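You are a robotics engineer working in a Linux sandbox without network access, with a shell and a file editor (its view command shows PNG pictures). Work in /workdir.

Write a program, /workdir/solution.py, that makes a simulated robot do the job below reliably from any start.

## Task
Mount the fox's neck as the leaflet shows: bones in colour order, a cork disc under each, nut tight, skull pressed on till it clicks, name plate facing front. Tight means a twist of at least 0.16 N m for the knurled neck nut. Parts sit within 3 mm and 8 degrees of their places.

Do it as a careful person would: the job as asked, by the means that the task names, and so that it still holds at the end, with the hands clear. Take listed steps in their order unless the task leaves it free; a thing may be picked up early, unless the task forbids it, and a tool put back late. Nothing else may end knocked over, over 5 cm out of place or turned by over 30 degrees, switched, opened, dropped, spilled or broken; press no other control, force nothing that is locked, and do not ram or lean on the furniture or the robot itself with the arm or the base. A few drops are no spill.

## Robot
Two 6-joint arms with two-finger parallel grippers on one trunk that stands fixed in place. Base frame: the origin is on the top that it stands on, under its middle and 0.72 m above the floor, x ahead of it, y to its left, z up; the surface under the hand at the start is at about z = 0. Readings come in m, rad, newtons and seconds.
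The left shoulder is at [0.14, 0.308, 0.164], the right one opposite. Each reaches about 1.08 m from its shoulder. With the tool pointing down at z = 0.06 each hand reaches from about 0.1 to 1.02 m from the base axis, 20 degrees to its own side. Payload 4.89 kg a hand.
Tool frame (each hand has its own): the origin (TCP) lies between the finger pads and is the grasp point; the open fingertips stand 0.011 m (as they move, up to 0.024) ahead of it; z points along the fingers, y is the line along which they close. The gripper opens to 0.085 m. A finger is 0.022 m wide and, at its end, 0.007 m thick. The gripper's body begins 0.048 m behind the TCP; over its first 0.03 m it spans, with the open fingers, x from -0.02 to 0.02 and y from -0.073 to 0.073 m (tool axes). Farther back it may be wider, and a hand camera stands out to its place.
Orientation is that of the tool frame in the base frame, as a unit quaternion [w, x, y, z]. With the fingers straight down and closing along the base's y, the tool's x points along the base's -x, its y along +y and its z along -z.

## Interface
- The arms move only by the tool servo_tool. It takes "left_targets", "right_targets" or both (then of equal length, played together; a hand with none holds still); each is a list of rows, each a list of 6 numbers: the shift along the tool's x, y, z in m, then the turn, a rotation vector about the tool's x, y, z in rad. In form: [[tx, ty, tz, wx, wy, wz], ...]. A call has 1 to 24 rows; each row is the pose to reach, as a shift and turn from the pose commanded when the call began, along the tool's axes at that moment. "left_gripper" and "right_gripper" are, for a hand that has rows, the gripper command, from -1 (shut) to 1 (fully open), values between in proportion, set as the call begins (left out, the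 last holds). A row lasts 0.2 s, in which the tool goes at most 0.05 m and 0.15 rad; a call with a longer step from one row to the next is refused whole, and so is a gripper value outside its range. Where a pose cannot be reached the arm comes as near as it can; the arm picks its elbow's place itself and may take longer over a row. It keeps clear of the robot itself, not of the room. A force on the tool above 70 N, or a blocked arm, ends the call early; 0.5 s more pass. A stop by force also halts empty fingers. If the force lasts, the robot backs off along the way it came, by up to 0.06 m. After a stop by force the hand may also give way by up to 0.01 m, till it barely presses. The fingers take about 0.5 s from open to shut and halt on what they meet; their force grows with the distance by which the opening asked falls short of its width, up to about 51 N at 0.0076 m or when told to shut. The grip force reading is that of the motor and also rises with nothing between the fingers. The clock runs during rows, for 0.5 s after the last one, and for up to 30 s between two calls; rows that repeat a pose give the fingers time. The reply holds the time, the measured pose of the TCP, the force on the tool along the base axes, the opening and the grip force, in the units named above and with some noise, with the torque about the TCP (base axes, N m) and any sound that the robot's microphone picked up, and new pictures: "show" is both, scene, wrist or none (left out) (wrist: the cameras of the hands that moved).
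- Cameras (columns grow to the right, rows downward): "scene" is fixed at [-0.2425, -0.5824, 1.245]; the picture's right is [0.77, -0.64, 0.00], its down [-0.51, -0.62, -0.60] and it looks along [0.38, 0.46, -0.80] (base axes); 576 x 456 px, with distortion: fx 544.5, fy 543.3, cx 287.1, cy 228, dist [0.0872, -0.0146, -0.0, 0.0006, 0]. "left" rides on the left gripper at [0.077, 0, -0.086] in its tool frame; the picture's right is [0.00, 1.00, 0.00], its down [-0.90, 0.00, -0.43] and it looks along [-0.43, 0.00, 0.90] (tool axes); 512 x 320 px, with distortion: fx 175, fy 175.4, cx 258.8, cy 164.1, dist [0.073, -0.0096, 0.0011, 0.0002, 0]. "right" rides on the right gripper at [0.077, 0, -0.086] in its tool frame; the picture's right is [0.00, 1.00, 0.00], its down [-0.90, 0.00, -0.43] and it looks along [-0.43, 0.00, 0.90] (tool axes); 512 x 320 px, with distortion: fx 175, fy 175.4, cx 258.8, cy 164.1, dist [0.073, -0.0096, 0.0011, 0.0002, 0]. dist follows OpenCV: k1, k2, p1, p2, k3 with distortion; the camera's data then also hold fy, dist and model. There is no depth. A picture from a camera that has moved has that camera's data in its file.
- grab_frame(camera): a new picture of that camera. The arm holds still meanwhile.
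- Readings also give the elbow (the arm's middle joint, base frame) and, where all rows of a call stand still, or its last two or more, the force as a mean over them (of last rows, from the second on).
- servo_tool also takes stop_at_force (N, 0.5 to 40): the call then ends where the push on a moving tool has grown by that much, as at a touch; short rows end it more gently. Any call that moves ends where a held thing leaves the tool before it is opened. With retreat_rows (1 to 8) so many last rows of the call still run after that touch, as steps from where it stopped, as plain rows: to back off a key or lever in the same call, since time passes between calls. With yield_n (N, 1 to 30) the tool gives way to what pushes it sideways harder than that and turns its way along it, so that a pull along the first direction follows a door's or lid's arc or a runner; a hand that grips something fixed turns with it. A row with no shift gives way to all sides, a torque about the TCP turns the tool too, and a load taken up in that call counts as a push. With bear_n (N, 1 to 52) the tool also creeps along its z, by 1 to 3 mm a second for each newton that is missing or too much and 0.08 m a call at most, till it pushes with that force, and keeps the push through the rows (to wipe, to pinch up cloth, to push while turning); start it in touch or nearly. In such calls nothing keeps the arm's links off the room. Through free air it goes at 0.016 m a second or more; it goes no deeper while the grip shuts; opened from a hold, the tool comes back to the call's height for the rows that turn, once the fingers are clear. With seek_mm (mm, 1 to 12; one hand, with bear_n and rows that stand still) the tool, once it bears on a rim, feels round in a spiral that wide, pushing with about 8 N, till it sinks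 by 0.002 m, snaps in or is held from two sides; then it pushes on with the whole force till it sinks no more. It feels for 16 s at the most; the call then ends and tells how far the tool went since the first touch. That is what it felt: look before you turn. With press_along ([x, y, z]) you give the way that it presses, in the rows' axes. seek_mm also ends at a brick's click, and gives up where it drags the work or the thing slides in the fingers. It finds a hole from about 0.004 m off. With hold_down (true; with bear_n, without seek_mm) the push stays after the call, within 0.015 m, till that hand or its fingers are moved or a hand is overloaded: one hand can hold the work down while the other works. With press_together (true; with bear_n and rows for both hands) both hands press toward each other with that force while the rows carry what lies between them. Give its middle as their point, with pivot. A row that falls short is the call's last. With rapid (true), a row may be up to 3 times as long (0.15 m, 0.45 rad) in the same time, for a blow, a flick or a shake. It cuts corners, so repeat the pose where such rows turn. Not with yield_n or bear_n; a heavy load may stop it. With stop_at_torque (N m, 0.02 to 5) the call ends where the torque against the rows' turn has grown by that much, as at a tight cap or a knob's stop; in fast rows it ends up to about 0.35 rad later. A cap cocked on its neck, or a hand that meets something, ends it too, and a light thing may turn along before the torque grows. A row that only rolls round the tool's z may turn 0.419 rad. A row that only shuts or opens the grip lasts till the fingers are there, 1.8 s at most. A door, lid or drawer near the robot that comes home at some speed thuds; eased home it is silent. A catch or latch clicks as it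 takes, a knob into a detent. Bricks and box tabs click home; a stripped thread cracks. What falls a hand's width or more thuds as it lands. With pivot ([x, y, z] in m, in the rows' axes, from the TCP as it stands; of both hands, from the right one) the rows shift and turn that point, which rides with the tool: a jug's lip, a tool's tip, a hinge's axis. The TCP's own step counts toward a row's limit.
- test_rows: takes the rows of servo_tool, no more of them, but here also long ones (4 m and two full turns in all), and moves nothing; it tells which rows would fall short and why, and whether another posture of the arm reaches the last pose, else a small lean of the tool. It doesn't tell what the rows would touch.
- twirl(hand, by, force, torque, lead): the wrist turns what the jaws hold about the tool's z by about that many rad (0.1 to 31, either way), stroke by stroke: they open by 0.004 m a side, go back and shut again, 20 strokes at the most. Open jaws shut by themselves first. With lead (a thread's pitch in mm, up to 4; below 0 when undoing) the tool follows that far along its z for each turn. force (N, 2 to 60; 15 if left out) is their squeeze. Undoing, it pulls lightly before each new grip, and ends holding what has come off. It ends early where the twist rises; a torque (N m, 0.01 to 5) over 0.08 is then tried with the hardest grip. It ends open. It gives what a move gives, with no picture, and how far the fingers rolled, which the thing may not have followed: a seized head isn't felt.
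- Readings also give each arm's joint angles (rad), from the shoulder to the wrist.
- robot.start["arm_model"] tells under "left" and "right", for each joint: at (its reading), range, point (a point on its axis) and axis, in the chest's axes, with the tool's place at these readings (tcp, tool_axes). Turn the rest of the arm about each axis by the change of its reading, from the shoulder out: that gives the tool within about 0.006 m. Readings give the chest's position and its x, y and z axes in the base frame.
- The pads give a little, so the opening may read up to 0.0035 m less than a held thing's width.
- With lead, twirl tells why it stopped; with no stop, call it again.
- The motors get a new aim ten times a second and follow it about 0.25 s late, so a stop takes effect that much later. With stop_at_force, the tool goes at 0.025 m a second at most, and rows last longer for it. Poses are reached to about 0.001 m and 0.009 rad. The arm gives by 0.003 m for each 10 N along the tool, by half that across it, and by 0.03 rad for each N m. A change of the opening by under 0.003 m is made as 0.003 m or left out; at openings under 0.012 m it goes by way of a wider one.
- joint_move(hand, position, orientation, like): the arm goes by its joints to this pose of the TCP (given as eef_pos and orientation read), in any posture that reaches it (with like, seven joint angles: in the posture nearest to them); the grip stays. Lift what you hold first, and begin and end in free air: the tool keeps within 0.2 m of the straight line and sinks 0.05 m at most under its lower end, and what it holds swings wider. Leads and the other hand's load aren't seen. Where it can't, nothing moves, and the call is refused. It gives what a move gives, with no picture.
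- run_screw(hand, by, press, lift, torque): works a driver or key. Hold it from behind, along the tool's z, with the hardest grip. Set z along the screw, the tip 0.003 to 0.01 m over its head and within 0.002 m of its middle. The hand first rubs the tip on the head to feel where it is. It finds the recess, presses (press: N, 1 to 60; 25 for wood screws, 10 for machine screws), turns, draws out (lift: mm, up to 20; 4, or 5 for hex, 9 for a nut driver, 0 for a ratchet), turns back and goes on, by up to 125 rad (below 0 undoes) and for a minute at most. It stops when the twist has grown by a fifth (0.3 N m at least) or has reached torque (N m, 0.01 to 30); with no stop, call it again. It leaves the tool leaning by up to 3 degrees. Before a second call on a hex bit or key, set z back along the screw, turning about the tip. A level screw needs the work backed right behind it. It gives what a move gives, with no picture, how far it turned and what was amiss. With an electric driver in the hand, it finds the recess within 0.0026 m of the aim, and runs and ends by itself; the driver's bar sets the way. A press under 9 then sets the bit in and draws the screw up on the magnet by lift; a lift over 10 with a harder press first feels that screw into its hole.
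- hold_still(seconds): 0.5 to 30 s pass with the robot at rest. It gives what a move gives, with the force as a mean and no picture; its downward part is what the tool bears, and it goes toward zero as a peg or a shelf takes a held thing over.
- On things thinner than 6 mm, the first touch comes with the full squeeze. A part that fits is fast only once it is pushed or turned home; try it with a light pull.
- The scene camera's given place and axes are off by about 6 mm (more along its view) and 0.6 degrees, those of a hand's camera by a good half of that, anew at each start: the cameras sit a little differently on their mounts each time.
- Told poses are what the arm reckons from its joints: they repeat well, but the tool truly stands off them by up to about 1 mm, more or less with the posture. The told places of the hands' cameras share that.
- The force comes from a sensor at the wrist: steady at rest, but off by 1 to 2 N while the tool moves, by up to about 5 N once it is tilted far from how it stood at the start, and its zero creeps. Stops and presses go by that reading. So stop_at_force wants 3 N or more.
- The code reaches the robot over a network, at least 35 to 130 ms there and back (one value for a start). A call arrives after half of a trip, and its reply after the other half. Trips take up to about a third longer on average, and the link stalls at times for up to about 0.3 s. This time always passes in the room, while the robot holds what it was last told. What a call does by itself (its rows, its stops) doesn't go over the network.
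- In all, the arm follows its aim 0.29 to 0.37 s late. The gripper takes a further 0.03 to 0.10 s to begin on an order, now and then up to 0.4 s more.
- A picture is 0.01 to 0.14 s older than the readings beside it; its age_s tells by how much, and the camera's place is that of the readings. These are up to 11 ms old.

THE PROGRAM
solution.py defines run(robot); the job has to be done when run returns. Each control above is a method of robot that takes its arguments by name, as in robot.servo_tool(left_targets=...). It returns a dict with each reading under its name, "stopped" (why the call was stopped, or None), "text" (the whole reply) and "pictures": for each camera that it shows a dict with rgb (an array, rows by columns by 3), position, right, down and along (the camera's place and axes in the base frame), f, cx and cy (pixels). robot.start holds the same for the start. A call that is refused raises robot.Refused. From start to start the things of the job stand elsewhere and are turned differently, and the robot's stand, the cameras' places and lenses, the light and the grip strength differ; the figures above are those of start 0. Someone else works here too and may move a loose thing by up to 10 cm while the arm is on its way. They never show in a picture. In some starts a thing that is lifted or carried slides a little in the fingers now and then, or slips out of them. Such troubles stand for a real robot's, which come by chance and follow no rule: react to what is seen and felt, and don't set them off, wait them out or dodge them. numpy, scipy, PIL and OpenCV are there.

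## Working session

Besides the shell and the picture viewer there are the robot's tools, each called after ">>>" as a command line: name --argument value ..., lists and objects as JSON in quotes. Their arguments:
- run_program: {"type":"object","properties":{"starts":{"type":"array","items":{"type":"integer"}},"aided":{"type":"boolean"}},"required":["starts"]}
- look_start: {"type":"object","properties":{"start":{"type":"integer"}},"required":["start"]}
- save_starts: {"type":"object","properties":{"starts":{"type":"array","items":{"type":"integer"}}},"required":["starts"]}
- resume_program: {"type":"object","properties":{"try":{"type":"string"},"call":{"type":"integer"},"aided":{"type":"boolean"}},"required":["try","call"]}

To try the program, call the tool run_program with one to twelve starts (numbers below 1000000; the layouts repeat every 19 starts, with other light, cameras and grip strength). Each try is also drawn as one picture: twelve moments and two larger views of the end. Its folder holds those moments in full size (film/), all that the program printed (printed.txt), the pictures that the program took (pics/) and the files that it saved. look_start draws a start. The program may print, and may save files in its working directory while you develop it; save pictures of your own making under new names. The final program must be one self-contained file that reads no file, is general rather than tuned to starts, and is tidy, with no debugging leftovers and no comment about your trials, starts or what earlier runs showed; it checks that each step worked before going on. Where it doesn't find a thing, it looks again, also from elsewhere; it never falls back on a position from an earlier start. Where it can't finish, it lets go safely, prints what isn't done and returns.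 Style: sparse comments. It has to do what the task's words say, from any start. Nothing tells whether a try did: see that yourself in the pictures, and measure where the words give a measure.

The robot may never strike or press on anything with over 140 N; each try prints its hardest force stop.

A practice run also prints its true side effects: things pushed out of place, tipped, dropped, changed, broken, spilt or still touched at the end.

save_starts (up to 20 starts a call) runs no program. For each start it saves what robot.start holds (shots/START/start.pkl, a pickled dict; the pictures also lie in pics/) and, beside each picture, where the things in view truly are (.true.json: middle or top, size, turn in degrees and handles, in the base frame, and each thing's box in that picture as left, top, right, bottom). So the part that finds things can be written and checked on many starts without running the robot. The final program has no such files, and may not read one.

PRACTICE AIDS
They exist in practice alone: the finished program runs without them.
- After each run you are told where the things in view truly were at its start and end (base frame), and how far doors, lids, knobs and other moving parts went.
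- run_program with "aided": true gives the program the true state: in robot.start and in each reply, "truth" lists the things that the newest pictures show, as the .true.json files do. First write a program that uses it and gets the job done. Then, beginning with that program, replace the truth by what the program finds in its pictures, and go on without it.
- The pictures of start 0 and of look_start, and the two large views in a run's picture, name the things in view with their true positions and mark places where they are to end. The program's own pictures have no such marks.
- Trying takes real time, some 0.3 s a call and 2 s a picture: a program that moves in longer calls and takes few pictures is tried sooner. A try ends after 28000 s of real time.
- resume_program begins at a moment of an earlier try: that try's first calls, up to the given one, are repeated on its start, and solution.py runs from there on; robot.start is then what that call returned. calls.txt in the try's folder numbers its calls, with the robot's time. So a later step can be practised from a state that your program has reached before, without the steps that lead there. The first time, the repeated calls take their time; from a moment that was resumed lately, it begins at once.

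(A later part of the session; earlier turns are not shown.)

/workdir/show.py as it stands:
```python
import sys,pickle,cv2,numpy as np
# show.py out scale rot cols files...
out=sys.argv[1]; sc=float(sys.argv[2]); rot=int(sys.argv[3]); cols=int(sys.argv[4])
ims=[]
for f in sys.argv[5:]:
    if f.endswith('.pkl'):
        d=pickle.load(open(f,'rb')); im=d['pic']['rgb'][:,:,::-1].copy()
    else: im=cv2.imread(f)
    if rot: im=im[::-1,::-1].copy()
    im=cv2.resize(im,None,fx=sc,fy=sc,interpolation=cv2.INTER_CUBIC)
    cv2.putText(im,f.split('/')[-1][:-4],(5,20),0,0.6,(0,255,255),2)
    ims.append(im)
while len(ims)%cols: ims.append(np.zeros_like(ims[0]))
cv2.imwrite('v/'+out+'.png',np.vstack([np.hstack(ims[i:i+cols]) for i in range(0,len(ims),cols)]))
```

View /workdir/v/a.png

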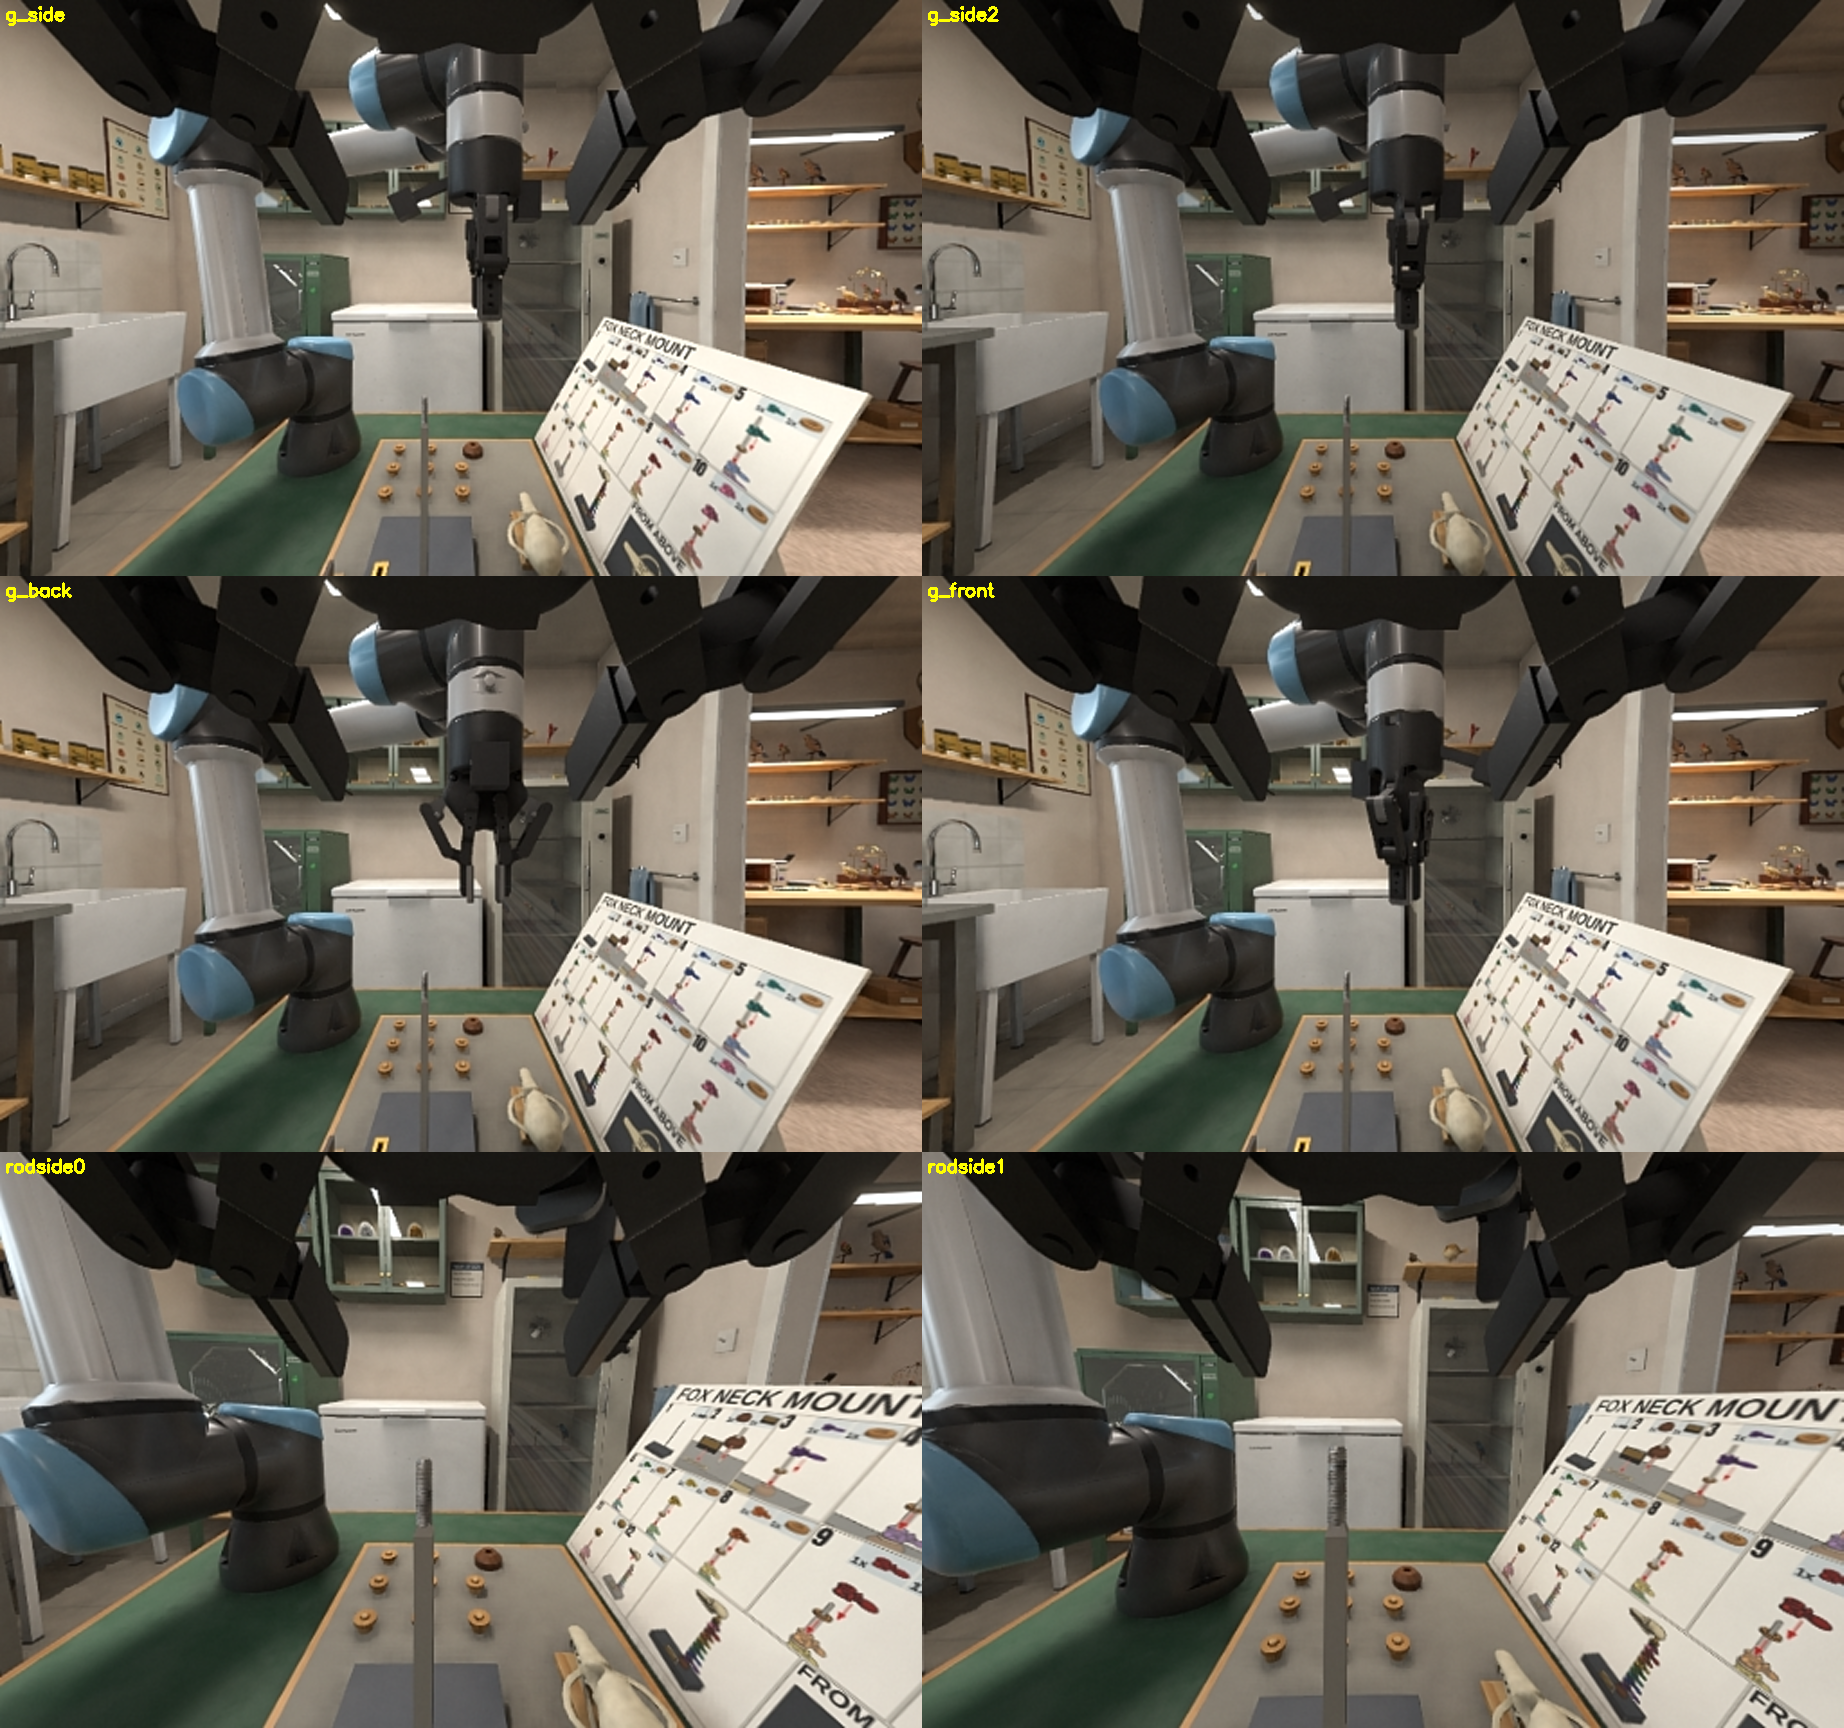

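View /workdir/v/b.png

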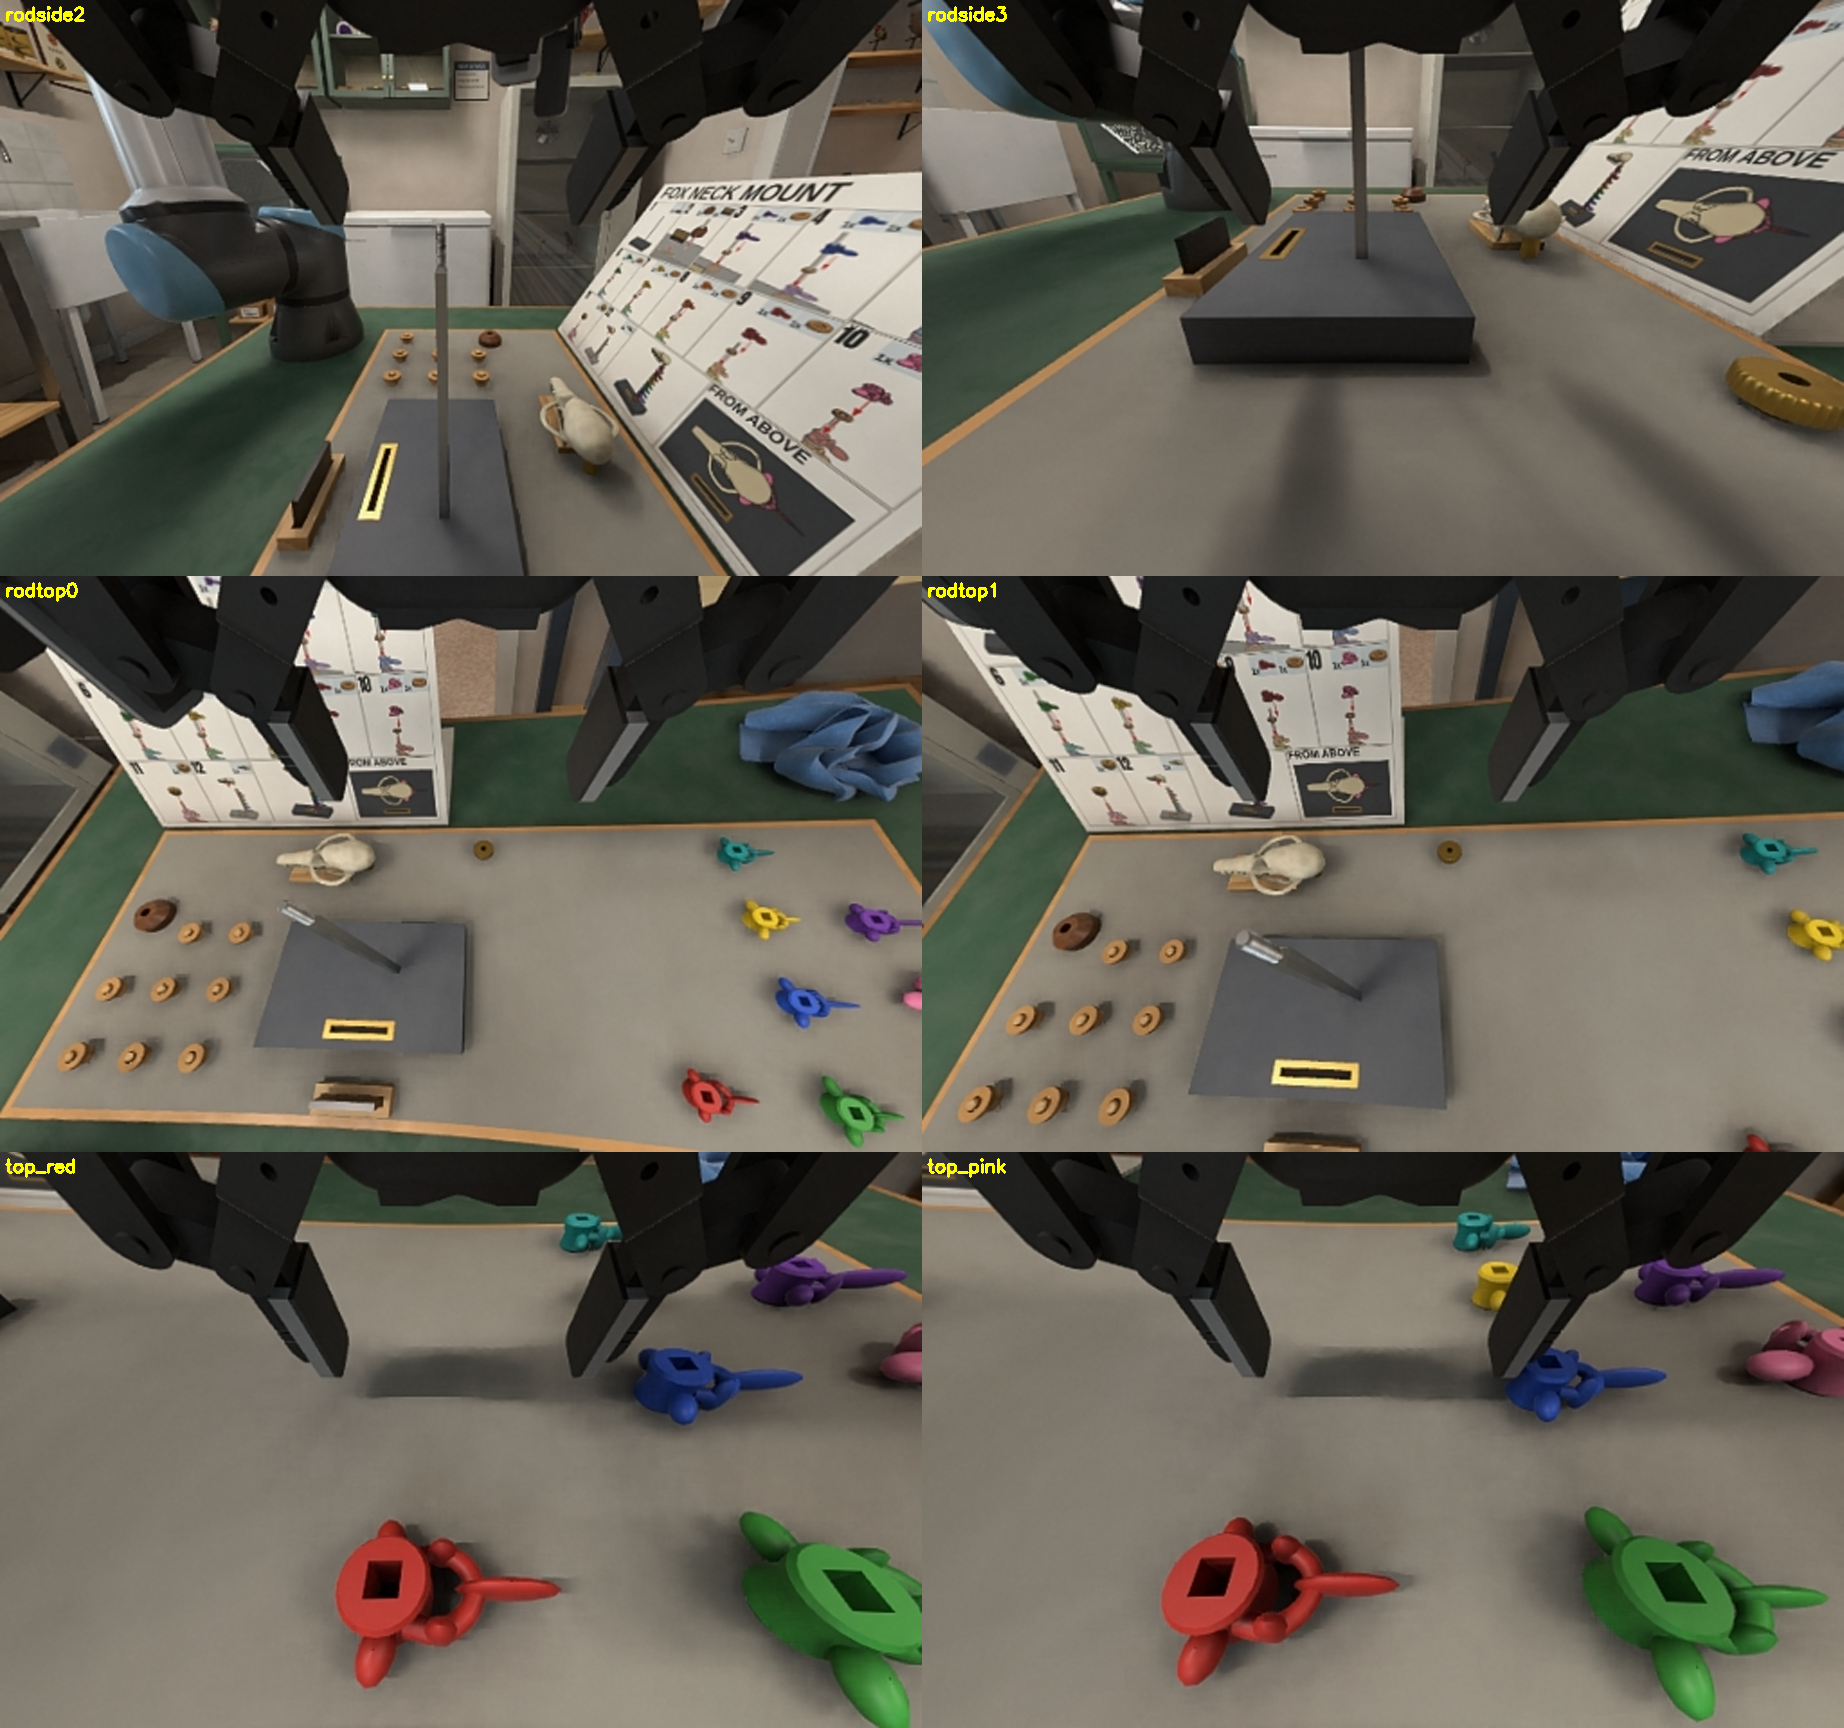

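```bash
cd /workdir; cat > geo.py <<'EOF'
import numpy as np, cv2, pickle
from scipy.spatial.transform import Rotation as Rot
from lib0 import *
class Cam:
    def __init__(s, pic):
        s.rgb = pic['rgb']; s.p = np.array(pic['position'], float)
        R = np.array([pic['right'], pic['down'], pic['along']], float).T
        u, _, v = np.linalg.svd(R); s.R = u @ v
        s.K = np.array([[pic['f'], 0, pic['cx']], [0, pic['fy'], pic['cy']], [0, 0, 1.]]); s.d = np.array(pic['dist'], float)
    def proj(s, P):
        P = np.asarray(P, float); q = (P - s.p) @ s.R
        x, y = q[..., 0] / q[..., 2], q[..., 1] / q[..., 2]
        k1, k2, p1, p2, k3 = s.d; r2 = x * x + y * y; g = 1 + r2 * (k1 + r2 * (k2 + r2 * k3))
        return np.stack([s.K[0, 0] * (x * g + 2 * p1 * x * y + p2 * (r2 + 2 * x * x)) + s.K[0, 2], s.K[1, 1] * (y * g + p1 * (r2 + 2 * y * y) + 2 * p2 * x * y) + s.K[1, 2]], -1)
    def ray(s, uv):
        n = cv2.undistortPointsIter(np.array(uv, float).reshape(-1, 1, 2), s.K, s.d, None, None, (3, 50, 1e-9)).reshape(-1, 2)
        d = np.c_[n, np.ones(len(n))] @ s.R.T
        return d / np.linalg.norm(d, axis=1)[:, None]
    def onplane(s, uv, v, ax=2):
        d = s.ray(uv); return s.p + d * ((v - s.p[ax]) / d[:, ax])[:, None]
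    def ortho(s, o, ex, ey, w, h, res):
        a = (np.arange(int(w / res)) - (int(w / res) - 1) / 2) * res; b = (np.arange(int(h / res)) - (int(h / res) - 1) / 2) * res
        P = np.array(o) + a[None, :, None] * np.array(ex) + b[:, None, None] * np.array(ey)
        uv = s.proj(P).astype(np.float32)
        return cv2.remap(s.rgb, uv[..., 0], uv[..., 1], cv2.INTER_CUBIC)
def load(f):
    return Cam(pickle.load(open(f, 'rb'))['pic'])
def grid(im, res, step=0.005, col=(255, 255, 255)):
    im = im.copy(); h, w = im.shape[:2]; n = step / res
    for i in range(-int(w / 2 / n), int(w / 2 / n) + 1):
        for j in range(-int(h / 2 / n), int(h / 2 / n) + 1):
            c = (int(round((w - 1) / 2 + i * n)), int(round((h - 1) / 2 + j * n)))
            cv2.circle(im, c, 2 if (i == 0 or j == 0) else 1, (255, 255, 0) if i % 2 == 0 and j % 2 == 0 else col, -1)
    return im
def save(name, im): cv2.imwrite('v/' + name + '.png', np.ascontiguousarray(im[:, :, ::-1]))
def tri(cams, uvs):
    A = np.zeros((3, 3)); b = np.zeros(3)
    for c, uv in zip(cams, uvs):
        d = c.ray(uv)[0]; M = np.eye(3) - np.outer(d, d); A += M; b += M @ c.p
    return np.linalg.solve(A, b)
EOF
cat > kin.py <<'EOF'
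import numpy as np, pickle
from lib0 import *
AM = pickle.load(open('shots/0/start.pkl','rb'))['arm_model']
J=[0,1,3,4,5,6]
def fk(h,q,full=False):
    m=AM[h]; R=np.eye(3); t=np.array([0,0,0.164]); pts=[]; axs=[]
    for k,j in enumerate(J):
        a=np.array(m['axis'][j]); a=a/np.linalg.norm(a); p=np.array(m['point'][j])
        pts.append(R@p+t); axs.append(R@a)
        Q=Rot.from_rotvec(a*(q[k]-m['at'][j])).as_matrix()
        t=t+R@(p-Q@p); R=R@Q
    P=R@np.array(m['tcp'])+t; T=R@np.array(m['tool_axes']).T
    return (P,T,np.array(pts),np.array(axs)) if full else (P,T)
def ik(h,p,R,q0=None):
    m=AM[h]; q=np.array([m['at'][j] for j in J]) if q0 is None else np.array(q0)
    P0,T0=fk(h,q); w=Rot.from_matrix(R@T0.T).as_rotvec()
    for f in list(np.linspace(0,1,15))+[1]*8:
        pt=P0+(p-P0)*f; Rt=Rot.from_rotvec(w*f).as_matrix()@T0
        for _ in range(2):
            P,T,pts,axs=fk(h,q,True)
            e=np.r_[pt-P,Rot.from_matrix(Rt@T.T).as_rotvec()]
            Jm=np.vstack([np.cross(axs,P-pts).T,axs.T])
            q=q+np.clip(np.linalg.solve(Jm.T@Jm+1e-5*np.eye(6),Jm.T@e),-.3,.3)
    lo,hi=np.array([m['range'][j] for j in J]).T
    return q,np.linalg.norm(e),min((q-lo).min(),(hi-q).min())
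EOF
python3 - <<'EOF'
from geo import *
D='runs/003_start0/'
c=load(D+'rodside1.pkl'); print(c.p)
im1=grid(c.ortho([0.305,0.08,0.222],[1,0,0],[0,0,-1],0.04,0.07,0.0001),0.0001)
c=load(D+'top_red.pkl'); print(c.p)
im2=grid(c.ortho([0.215,-0.206,0.026],[0,-1,0],[-1,0,0],0.07,0.07,0.0001),0.0001)
c=load('runs/002_start0/discs.pkl'); print(c.p)
im3=grid(c.ortho([0.22,0.335,0.022],[0,-1,0],[-1,0,0],0.04,0.07,0.0001),0.0001)
save('a',np.hstack([im1,im2,im3]))
c=load(D+'g_side2.pkl')
im1=grid(c.ortho([0.36,0.1,0.33+0.1],[1,0,0],[0,0,-1],0.3,0.3,0.0004),0.0004,0.01)
c=load(D+'g_back.pkl')
im2=grid(c.ortho([0.36,0.1,0.33+0.1],[1,0,0],[0,0,-1],0.3,0.3,0.0004),0.0004,0.01)
save('b',np.hstack([im1,im2]))
EOF
```

```text
[ 0.3103 -0.0159  0.2578]
[ 0.1966 -0.2062  0.1008]
[0.2245 0.336  0.1469]
```

View /workdir/v/a.png

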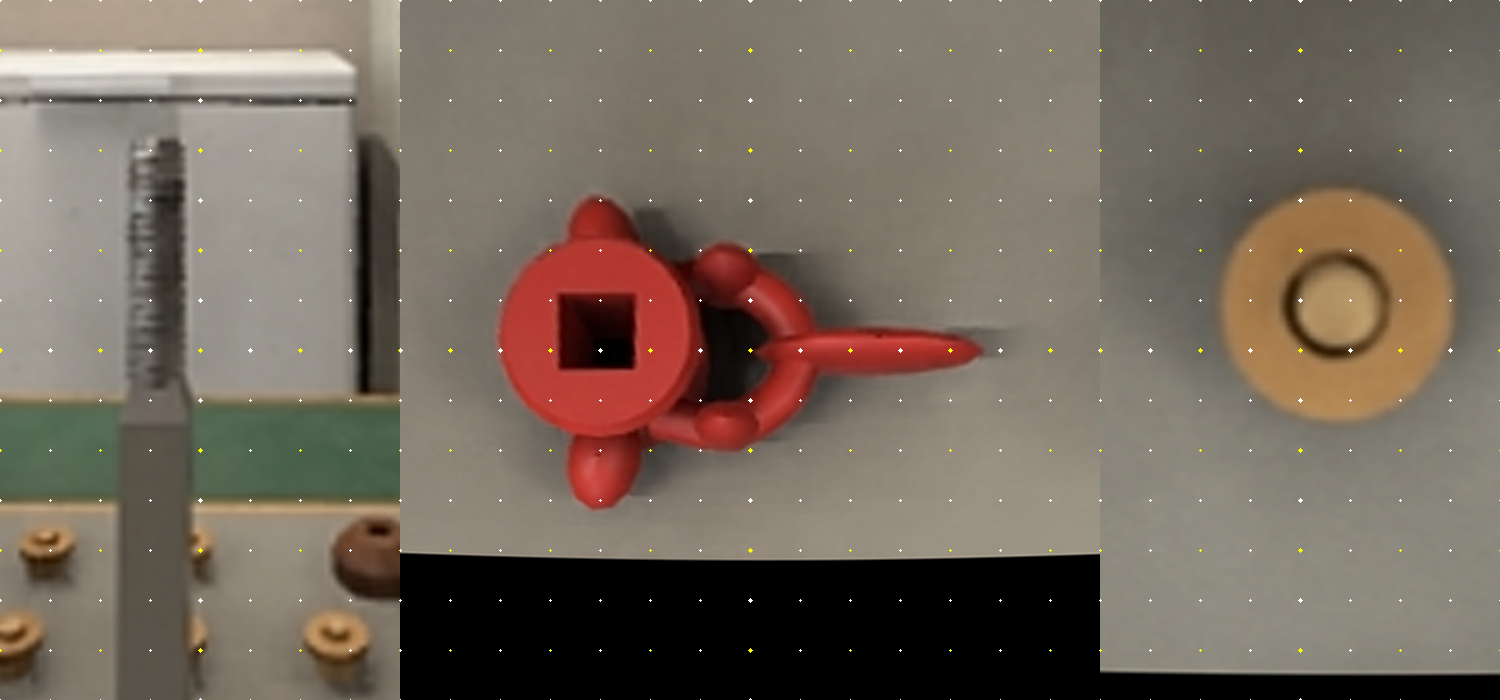

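View /workdir/v/b.png

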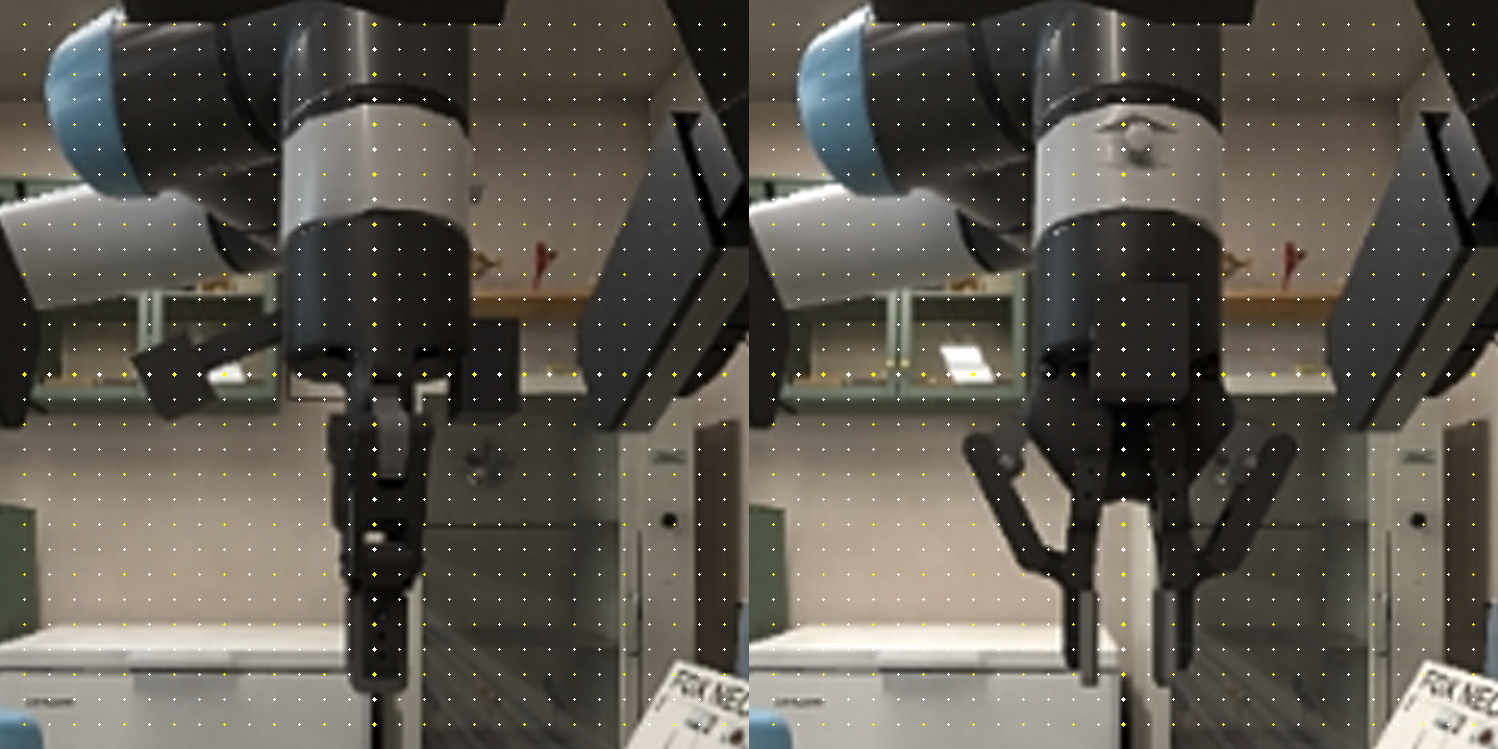

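```bash
cd /workdir; cat > lib1.py <<'EOF'
import numpy as np, cv2, pickle
from scipy.spatial.transform import Rotation as Rot

def quat_R(q):
    return Rot.from_quat([q[1], q[2], q[3], q[0]]).as_matrix()
DOWN = np.diag([-1., 1., -1.])
def rz(a): return Rot.from_rotvec([0, 0, a]).as_matrix()
def ry(a): return Rot.from_rotvec([0, a, 0]).as_matrix()
def rx(a): return Rot.from_rotvec([a, 0, 0]).as_matrix()
def down(yaw=0., pitch=0.): return rz(yaw) @ ry(pitch) @ DOWN
L, R_ = 'left', 'right'
np.set_printoptions(precision=4, suppress=True, linewidth=150)
class Bot:
    def __init__(s, robot):
        s.r = robot; s.last = robot.start; s.n = 0
    def pose(s, h):
        return np.array(s.last[h + '_eef_pos']), quat_R(s.last[h + '_orientation'])
    def log(s, h, tag=''):
        o = s.last; p, R = s.pose(h)
        extra = [l for l in o['text'].split('\n') if not l.startswith(('left', 'right', 'chest', 'time_s'))]
        print('%6.1f' % o['time_s'], h[0], tag, p, 'F', o[h + '_contact_force'], 'T', o[h + '_wrist_torque'], 'w', o[h + '_gripper_width'], o[h + '_grip_force'], extra)
    def move(s, h, p, R=None, grip=None, step=0.04, rstep=0.12, hold=1, log=None, **kw):
        p0, R0 = s.pose(h)
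        if R is None: R = R0
        d = R0.T @ (np.array(p) - p0); w = Rot.from_matrix(R0.T @ R).as_rotvec()
        n = max(1, int(np.ceil(max(np.linalg.norm(d) / step, np.linalg.norm(w) / rstep))))
        if n + hold > 24:
            f = 0.5
            s.move(h, p0 + f * (np.array(p) - p0), R0 @ Rot.from_rotvec(w * f).as_matrix(), grip, step, rstep, 0, **kw)
            if s.last['stopped']: return s.last
            return s.move(h, p, R, grip, step, rstep, hold, log, **kw)
        rows = [list(np.r_[d, w] * min(1, (i + 1) / n)) for i in range(n + hold)]
        a = {h + '_targets': rows}
        if grip is not None: a[h + '_gripper'] = grip
        s.last = s.r.servo_tool(**a, **kw)
        p1, R1 = s.pose(h)
        if log or s.last['stopped']: s.log(h, '%s err %s %s' % (log, (p1 - p) * 1000, np.round(Rot.from_matrix(R1 @ R.T).as_rotvec() * 1000, 1)))
        return s.last
    def fine(s, h, p, R=None, **kw):
        s.move(h, p, R, **kw); s.move(h, p, R, log=kw.get('log'))
    def grip(s, h, w, n=3):
        s.last = s.r.servo_tool(**{h + '_targets': [[0] * 6] * n, h + '_gripper': float(np.clip(w / 0.085 * 2 - 1, -1, 1))})
        s.log(h, 'grip %.4f' % w)
    def snap(s, h, name):
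        o = s.r.grab_frame(camera=h)
        pic = o['pictures'][h]
        pickle.dump(dict(pic=pic, last={k: v for k, v in s.last.items() if k != 'pictures'}, truth=o.get('truth')), open(name + '.pkl', 'wb'))
        s.truth = o.get('truth')
        return pic
    def where(s, name):
        for t in s.truth or []:
            if name in t['name']: print('   truth', t['name'], t['centre'], t['yaw'], t['tilt'], t['foot_top_z'])
def G(w): return w / 0.085 * 2 - 1
EOF
cat > body.py <<'EOF'
def run(robot):
    b = Bot(robot); R = R_
    ROD = np.array([0.30, 0.08, 0])
    b.move(R, [0.40, -0.25, 0.33], down(), log='park')
    b.move(R, [0.30, -0.22, 0.22], down(np.pi/2, -0.9), log='observe')
    b.move(L, [0.363, 0.394, 0.33], down(), log='a')
    b.fine(L, [0.363, 0.394, 0.08], down(), grip=G(0.06), log='above')
    b.fine(L, [0.363, 0.394, 0.034], down(), log='at', stop_at_force=10)
    b.grip(L, 0.03); b.snap(L, 'collar_grip')
    b.move(L, [0.363, 0.394, 0.30], down(), log='up')
    b.fine(L, ROD + [0, 0, 0.275], down(), log='over'); b.snap(L, 'collar_over'); b.where('collar')
    b.move(L, ROD + [0, 0, 0.215], down(), log='in', stop_at_force=5, step=0.005); b.snap(R, 'collar_in'); b.where('collar')
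    b.grip(L, 0.06); b.snap(R, 'collar_rel'); b.where('collar'); b.where('plinth')
    b.move(L, ROD + [0, 0, 0.30], down())
    b.move(L, [0.28, 0.335, 0.3], down())
    b.fine(L, [0.28, 0.335, 0.08], down(), grip=G(0.04), log='above')
    b.fine(L, [0.28, 0.335, 0.037], down(), log='at', stop_at_force=10)
    b.grip(L, 0.022); b.snap(L, 'disc_grip')
    b.move(L, [0.28, 0.335, 0.30], down(), log='up')
    b.fine(L, ROD + [0, 0, 0.275], down(), log='over'); b.snap(L, 'disc_over'); b.where('disc')
    b.move(L, ROD + [0, 0, 0.215], down(), log='in', stop_at_force=5, step=0.005); b.snap(R, 'disc_in')
    b.grip(L, 0.04); b.snap(R, 'disc_rel'); b.where('disc'); b.where('plinth')
    b.move(L, ROD + [0, 0, 0.30], down())
    b.move(L, [0.30, 0.35, 0.30], down())
    b.move(L, [0.33, 0.33, 0.25], down(-np.pi/2, -0.9), grip=1, log='observe')
    Q = down(np.pi/2)
    b.move(R, [0.367, -0.379, 0.2], Q)
    b.snap(R, 'p0'); b.where('purple')
    b.fine(R, [0.367, -0.379, 0.08], Q, grip=G(0.06), log='above')
    b.fine(R, [0.367, -0.379, 0.034], Q, log='at', stop_at_force=10); b.snap(R, 'p_pre')
    b.grip(R, 0.035); b.snap(R, 'p_grip'); b.where('purple')
    b.move(R, [0.367, -0.379, 0.30], Q, log='up')
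    b.fine(R, ROD + [0, 0, 0.275], Q, log='over'); b.snap(R, 'p_over'); b.where('purple'); b.snap(L, 'p_over_l')
    b.move(R, ROD + [0, 0, 0.215], Q, log='in', stop_at_force=5, step=0.005); b.snap(L, 'p_in'); b.where('purple'); b.where('plinth')
    if b.last['stopped']:
        b.last = robot.servo_tool(right_targets=[[0]*6]*4, bear_n=5, seek_mm=3); b.log(R, 'seek')
        p, _ = b.pose(R); b.snap(L, 'p_in2'); b.where('purple'); b.where('plinth')
        b.move(R, [p[0], p[1], 0.215], Q, log='in', stop_at_force=5, step=0.005)
    b.grip(R, 0.06); b.snap(L, 'p_rel'); b.where('purple'); b.where('plinth')
    b.move(R, ROD + [0, 0, 0.30], Q)
    b.move(R, [0.3, -0.1, 0.30], Q)
    b.move(R, [0.3, 0.03, 0.09], down(np.pi/2, -0.7), grip=1); b.snap(R, 'stack')
EOF
cat lib1.py body.py > solution.py
```

```text
(no output)
```

>>> run_program --starts '[0]' --aided true

```text
start 0: the program ran to its end; ended at 85 s after 58 calls; force stops 0; side effects: none; picture: runs/004_start0/film.png
truly, at the start (base frame, m): slate plinth middle [0.29, 0.11, 0.126], turned -90.0 degrees; wooden collar middle [0.363, 0.394, 0.018], turned -58.0 degrees; cork disc middle [0.22, 0.275, 0.02], turned -90.0 degrees; purple neck bone middle [0.367, -0.401, 0.018], turned -90.0 degrees; cork disc middle [0.22, 0.335, 0.02], turned -90.0 degrees; blue neck bone middle [0.291, -0.308, 0.018], turned -90.0 degrees; teal neck bone middle [0.443, -0.305, 0.018], turned -90.0 degrees; cork disc middle [0.28, 0.275, 0.02], turned -90.0 degrees; green neck bone middle [0.215, -0.303, 0.018], turned -90.0 degrees; cork disc middle [0.28, 0.335, 0.02], turned -90.0 degrees; yellow neck bone middle [0.367, -0.302, 0.018], turned -90.0 degrees; cork disc middle [0.28, 0.395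, 0.02], turned -90.0 degrees; orange neck bone middle [0.215, -0.389, 0.018], turned -90.0 degrees; cork disc middle [0.34, 0.275, 0.02], turned -90.0 degrees; red neck bone middle [0.215, -0.206, 0.018], turned -90.0 degrees; cork disc middle [0.34, 0.335, 0.02], turned -90.0 degrees
truly, at the end (base frame, m): slate plinth middle [0.29, 0.11, 0.126], turned -90.0 degrees; wooden collar middle [0.3, 0.08, 0.042], turned -78.0 degrees; cork disc middle [0.22, 0.275, 0.02], turned -90.0 degrees; purple neck bone middle [0.299, 0.058, 0.064], turned -91.0 degrees; cork disc middle [0.22, 0.335, 0.02], turned -90.0 degrees; blue neck bone middle [0.291, -0.308, 0.018], turned -90.0 degrees; cork disc middle [0.22, 0.395, 0.02], turned -90.0 degrees; teal neck bone middle [0.443, -0.305, 0.018], turned -90.0 degrees; cork disc middle [0.28, 0.275, 0.02], turned -90.0 degrees; green neck bone middle [0.215, -0.303, 0.018], turned -90.0 degrees; cork disc middle [0.3, 0.08, 0.053], turned -95.0 degrees; yellow neck bone middle [0.367, -0.302, 0.018], turned -90.0 degrees; cork disc middle [0.28, 0.395, 0.02], turned -90.0 degrees; orange neck bone middle [0.215, -0.389, 0.018], turned -90.0 degrees; cork disc middle [0.34, 0.275, 0.02], turned -90.0 degrees; red neck bone middle [0.215, -0.206, 0.018], turned -90.0 degrees
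0.01, 0.02, -0.03] w 0.0235 17.7 []
  50.0 l grip 0.0400 [0.3    0.0794 0.2144] F [-0.2, 0.1, 0.2] T [-0.04, -0.01, -0.02] w 0.0407 0.0 ['heard: thud']
   truth cork disc [0.22, 0.275, 0.02] -90.0 0 [0.018, 0.022]
   truth cork disc [0.22, 0.335, 0.02] -90.0 0 [0.018, 0.022]
   truth cork disc [0.22, 0.395, 0.02] -90.0 0 [0.018, 0.022]
   truth cork disc [0.28, 0.275, 0.02] -90.0 0 [0.018, 0.022]
   truth cork disc [0.3, 0.08, 0.053] -95.0 0 [0.051, 0.055]
   truth cork disc [0.28, 0.395, 0.02] -90.0 0 [0.018, 0.022]
   truth cork disc [0.34, 0.275, 0.02] -90.0 0 [0.018, 0.022]
   truth slate plinth [0.29, 0.11, 0.126] -90.0 0 [0.009, 0.242]
  57.6 l observe err [0.6 0.5 0.2] [-2.6  0.7 -1.9] [0.3306 0.3305 0.2502] F [0.6, 0.7, 0.2] T [-0.15, 0.03, -0.08] w 0.0853 0.1 []
   truth purple neck bone [0.367, -0.401, 0.018] -90.0 0 [0.009, 0.026]
  61.8 r above err [-0.8  0.4 -0.3] [1.4 1.4 0. ] [ 0.3662 -0.3786  0.0797] F [0.7, 0.1, 0.4] T [0.0, 0.11, 0.03] w 0.0601 0.0 []
  62.8 r above err [-0.3 -0.4 -0.2] [1.4 1.4 0. ] [ 0.3667 -0.3794  0.0798] F [0.6, 0.3, 0.1] T [-0.03, 0.11, 0.03] w 0.0601 0.1 []
  65.5 r at err [ 0.2 -0.7  0.5] [1.4 1.4 0. ] [ 0.3672 -0.3797  0.0345] F [1.0, -0.4, 0.8] T [0.06, 0.16, 0.02] w 0.0601 0.0 []
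  66.6 r at err [ 0.1  0.9 -0.4] [-5.7 -5.7  0. ] [ 0.3671 -0.3781  0.0336] F [1.2, -0.1, 0.0] T [0.03, 0.2, 0.03] w 0.0601 0.1 []
  68.1 r grip 0.0350 [ 0.3671 -0.3781  0.0336] F [1.1, -0.1, -0.1] T [0.03, 0.18, 0.04] w 0.038 18.7 []
   truth purple neck bone [0.367, -0.401, 0.018] -90.0 1 [0.009, 0.026]
  70.4 r up err [ 1.2 -1.1  0.2] [0.  2.8 0. ] [ 0.3682 -0.3801  0.3002] F [0.7, -0.3, 0.2] T [0.06, 0.11, -0.01] w 0.038 18.8 []
  73.6 r over err [0.3 0.7 0.6] [0.  2.8 0. ] [0.3003 0.0807 0.2756] F [1.2, -0.8, 0.0] T [0.12, 0.2, 0.01] w 0.038 18.8 []
  74.7 r over err [ 0.8 -0.9  0.7] [0.  2.8 0. ] [0.3008 0.0791 0.2757] F [0.6, -0.2, 0.5] T [0.04, 0.11, 0.01] w 0.038 18.5 []
   truth purple neck bone [0.3, 0.057, 0.26] -90.0 0 [0.251, 0.268]
  78.2 r in err [-0.3  0.1 -0.5] [ 4.2 -1.4  0. ] [0.2997 0.0801 0.2145] F [1.5, -0.7, 0.4] T [0.08, 0.21, 0.02] w 0.038 18.5 []
   truth purple neck bone [0.3, 0.058, 0.199] -90.0 0 [0.19, 0.207]
   truth slate plinth [0.29, 0.11, 0.126] -90.0 0 [0.009, 0.242]
  79.7 r grip 0.0600 [0.3    0.0809 0.2146] F [1.0, -0.3, 0.1] T [0.04, 0.16, 0.02] w 0.0601 0.0 []
   truth purple neck bone [0.299, 0.058, 0.064] -91.0 0 [0.055, 0.072]
   truth slate plinth [0.29, 0.11, 0.126] -90.0 0 [0.009, 0.242]
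```

```bash
cd /workdir; D=runs/004_start0; grep -v "truth cork" $D/printed.txt | cut -c1-220 | head -40; python3 show.py a 1.2 1 3 $D/collar_grip.pkl $D/collar_over.pkl $D/collar_in.pkl $D/disc_grip.pkl $D/disc_over.pkl $D/disc_rel.pkl $D/p_pre.pkl $D/p_grip.pkl $D/p_over.pkl $D/p_over_l.pkl $D/p_in.pkl $D/stack.pkl
```

```text
   2.5 r park err [-0.2  0.  -0.2] [ 2. -2.  0.] [ 0.3998 -0.25    0.3298] F [0.6, 0.2, 0.0] T [-0.01, 0.1, 0.02] w 0.0853 0.0 []
   6.3 r observe err [-0.3 -0.2  1.4] [-1.8 -1.2  2.5] [ 0.2997 -0.2202  0.2214] F [3.0, -1.8, 2.1] T [0.01, 0.37, 0.45] w 0.0853 0.1 []
   8.0 l a err [-0.6  0.3  0.3] [ 0. -2.  2.] [0.3624 0.3943 0.3303] F [0.1, 0.3, 0.1] T [-0.06, 0.0, 0.0] w 0.0853 0.1 []
  10.2 l above err [ 0.  -0.6 -0.2] [0. 0. 2.] [0.363  0.3934 0.0798] F [0.0, 0.1, 0.8] T [-0.02, 0.0, 0.0] w 0.0605 0.1 []
  11.3 l above err [-0.1  0.7 -0.1] [ 0. -2. -6.] [0.3629 0.3947 0.0799] F [0.1, -0.1, 0.4] T [0.0, 0.0, 0.0] w 0.0605 0.2 []
  14.0 l at err [-0.7 -0.7  0.4] [0. 0. 2.] [0.3623 0.3933 0.0344] F [0.0, 0.2, 0.4] T [-0.06, -0.03, -0.02] w 0.0605 0.1 []
  15.0 l at err [ 0.9 -0.5 -0.4] [0. 0. 2.] [0.3639 0.3935 0.0336] F [-0.4, 0.0, 0.5] T [-0.02, -0.08, -0.02] w 0.0605 0.1 []
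  16.5 l grip 0.0300 [0.3639 0.3935 0.0336] F [0.1, 0.0, 0.9] T [-0.02, 0.0, -0.02] w 0.0399 42.5 []
  18.8 l up err [0.6 1.2 0.3] [2. 4. 2.] [0.3636 0.3952 0.3003] F [0.3, 0.2, -0.8] T [-0.03, 0.03, 0.0] w 0.0389 48.0 []
  21.4 l over err [-1.2 -0.4  0.3] [-4.  4. -6.] [0.2988 0.0796 0.2753] F [0.1, 0.4, -0.4] T [-0.08, 0.04, -0.01] w 0.0389 48.5 []
  22.4 l over err [0. 0. 0.] [ 6. -4.  4.] [0.3   0.08  0.275] F [-0.5, 0.4, -0.1] T [-0.1, -0.06, -0.02] w 0.0389 47.8 []
   truth wooden collar [0.299, 0.08, 0.259] -66.0 0 [0.25, 0.269]
  26.0 l in err [ 1.  -0.2  1.3] [-6. -4.  4.] [0.301  0.0798 0.2163] F [0.3, 0.5, 0.3] T [-0.02, 0.02, -0.02] w 0.0389 48.9 ["stopped in row 14 (left hand): the force on the tool changed by as much as was asked; the com
   truth wooden collar [0.3, 0.079, 0.201] -67.0 0 [0.191, 0.21]
  27.5 l grip 0.0600 [0.301  0.0798 0.2162] F [0.3, 0.1, 0.6] T [-0.03, 0.04, -0.02] w 0.0596 0.1 []
   truth wooden collar [0.3, 0.08, 0.042] -78.0 0 [0.033, 0.051]
   truth slate plinth [0.29, 0.11, 0.126] -90.0 0 [0.009, 0.242]
  33.3 l above err [0.8 0.9 0.8] [ 2. -4.  2.] [0.2808 0.3359 0.0808] F [-0.1, 0.0, 0.2] T [-0.03, -0.02, -0.01] w 0.0397 0.1 []
  34.4 l above err [ 0.2  0.3 -0.2] [ 2. -4.  2.] [0.2802 0.3353 0.0798] F [0.0, 0.3, 0.1] T [-0.08, -0.01, -0.01] w 0.0397 0.1 []
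  36.5 l at err [-0.3  0.   5.5] [-6.  2.  2.] [0.2797 0.335  0.0425] F [0.1, -0.2, 0.3] T [-0.01, 0.01, -0.02] w 0.0397 0.0 []
  37.4 l at err [-0.3 -0.2  4.6] [-6.  2.  2.] [0.2797 0.3348 0.0416] F [-0.8, 0.0, 0.1] T [-0.04, -0.09, -0.03] w 0.0397 0.1 []
  39.5 l grip 0.0220 [0.2798 0.3348 0.0415] F [-0.4, 0.1, 0.4] T [-0.05, -0.05, -0.01] w 0.0235 18.0 []
  41.7 l up err [-0.9  1.  -0.1] [-4. -2.  2.] [0.2791 0.336  0.2999] F [0.4, -0.1, -0.8] T [0.0, 0.06, -0.02] w 0.0235 18.0 []
  44.0 l over err [-0.3 -0.4 -0.9] [ 0. -2.  2.] [0.2997 0.0796 0.2741] F [0.2, 0.0, -0.3] T [-0.02, 0.03, -0.01] w 0.0235 18.2 []
  45.0 l over err [0.2 0.5 1.3] [ 0. -2.  2.] [0.3002 0.0805 0.2763] F [0.4, 0.1, 0.1] T [-0.03, 0.07, 0.0] w 0.0235 17.6 []
  48.5 l in err [ 0.  -0.6 -0.6] [ 0. -2.  2.] [0.3    0.0794 0.2144] F [0.1, 0.3, 0.3] T [-0.01, 0.02, -0.03] w 0.0235 17.7 []
  50.0 l grip 0.0400 [0.3    0.0794 0.2144] F [-0.2, 0.1, 0.2] T [-0.04, -0.01, -0.02] w 0.0407 0.0 ['heard: thud']
   truth slate plinth [0.29, 0.11, 0.126] -90.0 0 [0.009, 0.242]
  57.6 l observe err [0.6 0.5 0.2] [-2.6  0.7 -1.9] [0.3306 0.3305 0.2502] F [0.6, 0.7, 0.2] T [-0.15, 0.03, -0.08] w 0.0853 0.1 []
   truth purple neck bone [0.367, -0.401, 0.018] -90.0 0 [0.009, 0.026]
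  61.8 r above err [-0.8  0.4 -0.3] [1.4 1.4 0. ] [ 0.3662 -0.3786  0.0797] F [0.7, 0.1, 0.4] T [0.0, 0.11, 0.03] w 0.0601 0.0 []
  62.8 r above err [-0.3 -0.4 -0.2] [1.4 1.4 0. ] [ 0.3667 -0.3794  0.0798] F [0.6, 0.3, 0.1] T [-0.03, 0.11, 0.03] w 0.0601 0.1 []
  65.5 r at err [ 0.2 -0.7  0.5] [1.4 1.4 0. ] [ 0.3672 -0.3797  0.0345] F [1.0, -0.4, 0.8] T [0.06, 0.16, 0.02] w 0.0601 0.0 []
  66.6 r at err [ 0.1  0.9 -0.4] [-5.7 -5.7  0. ] [ 0.3671 -0.3781  0.0336] F [1.2, -0.1, 0.0] T [0.03, 0.2, 0.03] w 0.0601 0.1 []
  68.1 r grip 0.0350 [ 0.3671 -0.3781  0.0336] F [1.1, -0.1, -0.1] T [0.03, 0.18, 0.04] w 0.038 18.7 []
   truth purple neck bone [0.367, -0.401, 0.018] -90.0 1 [0.009, 0.026]
  70.4 r up err [ 1.2 -1.1  0.2] [0.  2.8 0. ] [ 0.3682 -0.3801  0.3002] F [0.7, -0.3, 0.2] T [0.06, 0.11, -0.01] w 0.038 18.8 []
  73.6 r over err [0.3 0.7 0.6] [0.  2.8 0. ] [0.3003 0.0807 0.2756] F [1.2, -0.8, 0.0] T [0.12, 0.2, 0.01] w 0.038 18.8 []
  74.7 r over err [ 0.8 -0.9  0.7] [0.  2.8 0. ] [0.3008 0.0791 0.2757] F [0.6, -0.2, 0.5] T [0.04, 0.11, 0.01] w 0.038 18.5 []
   truth purple neck bone [0.3, 0.057, 0.26] -90.0 0 [0.251, 0.268]
```

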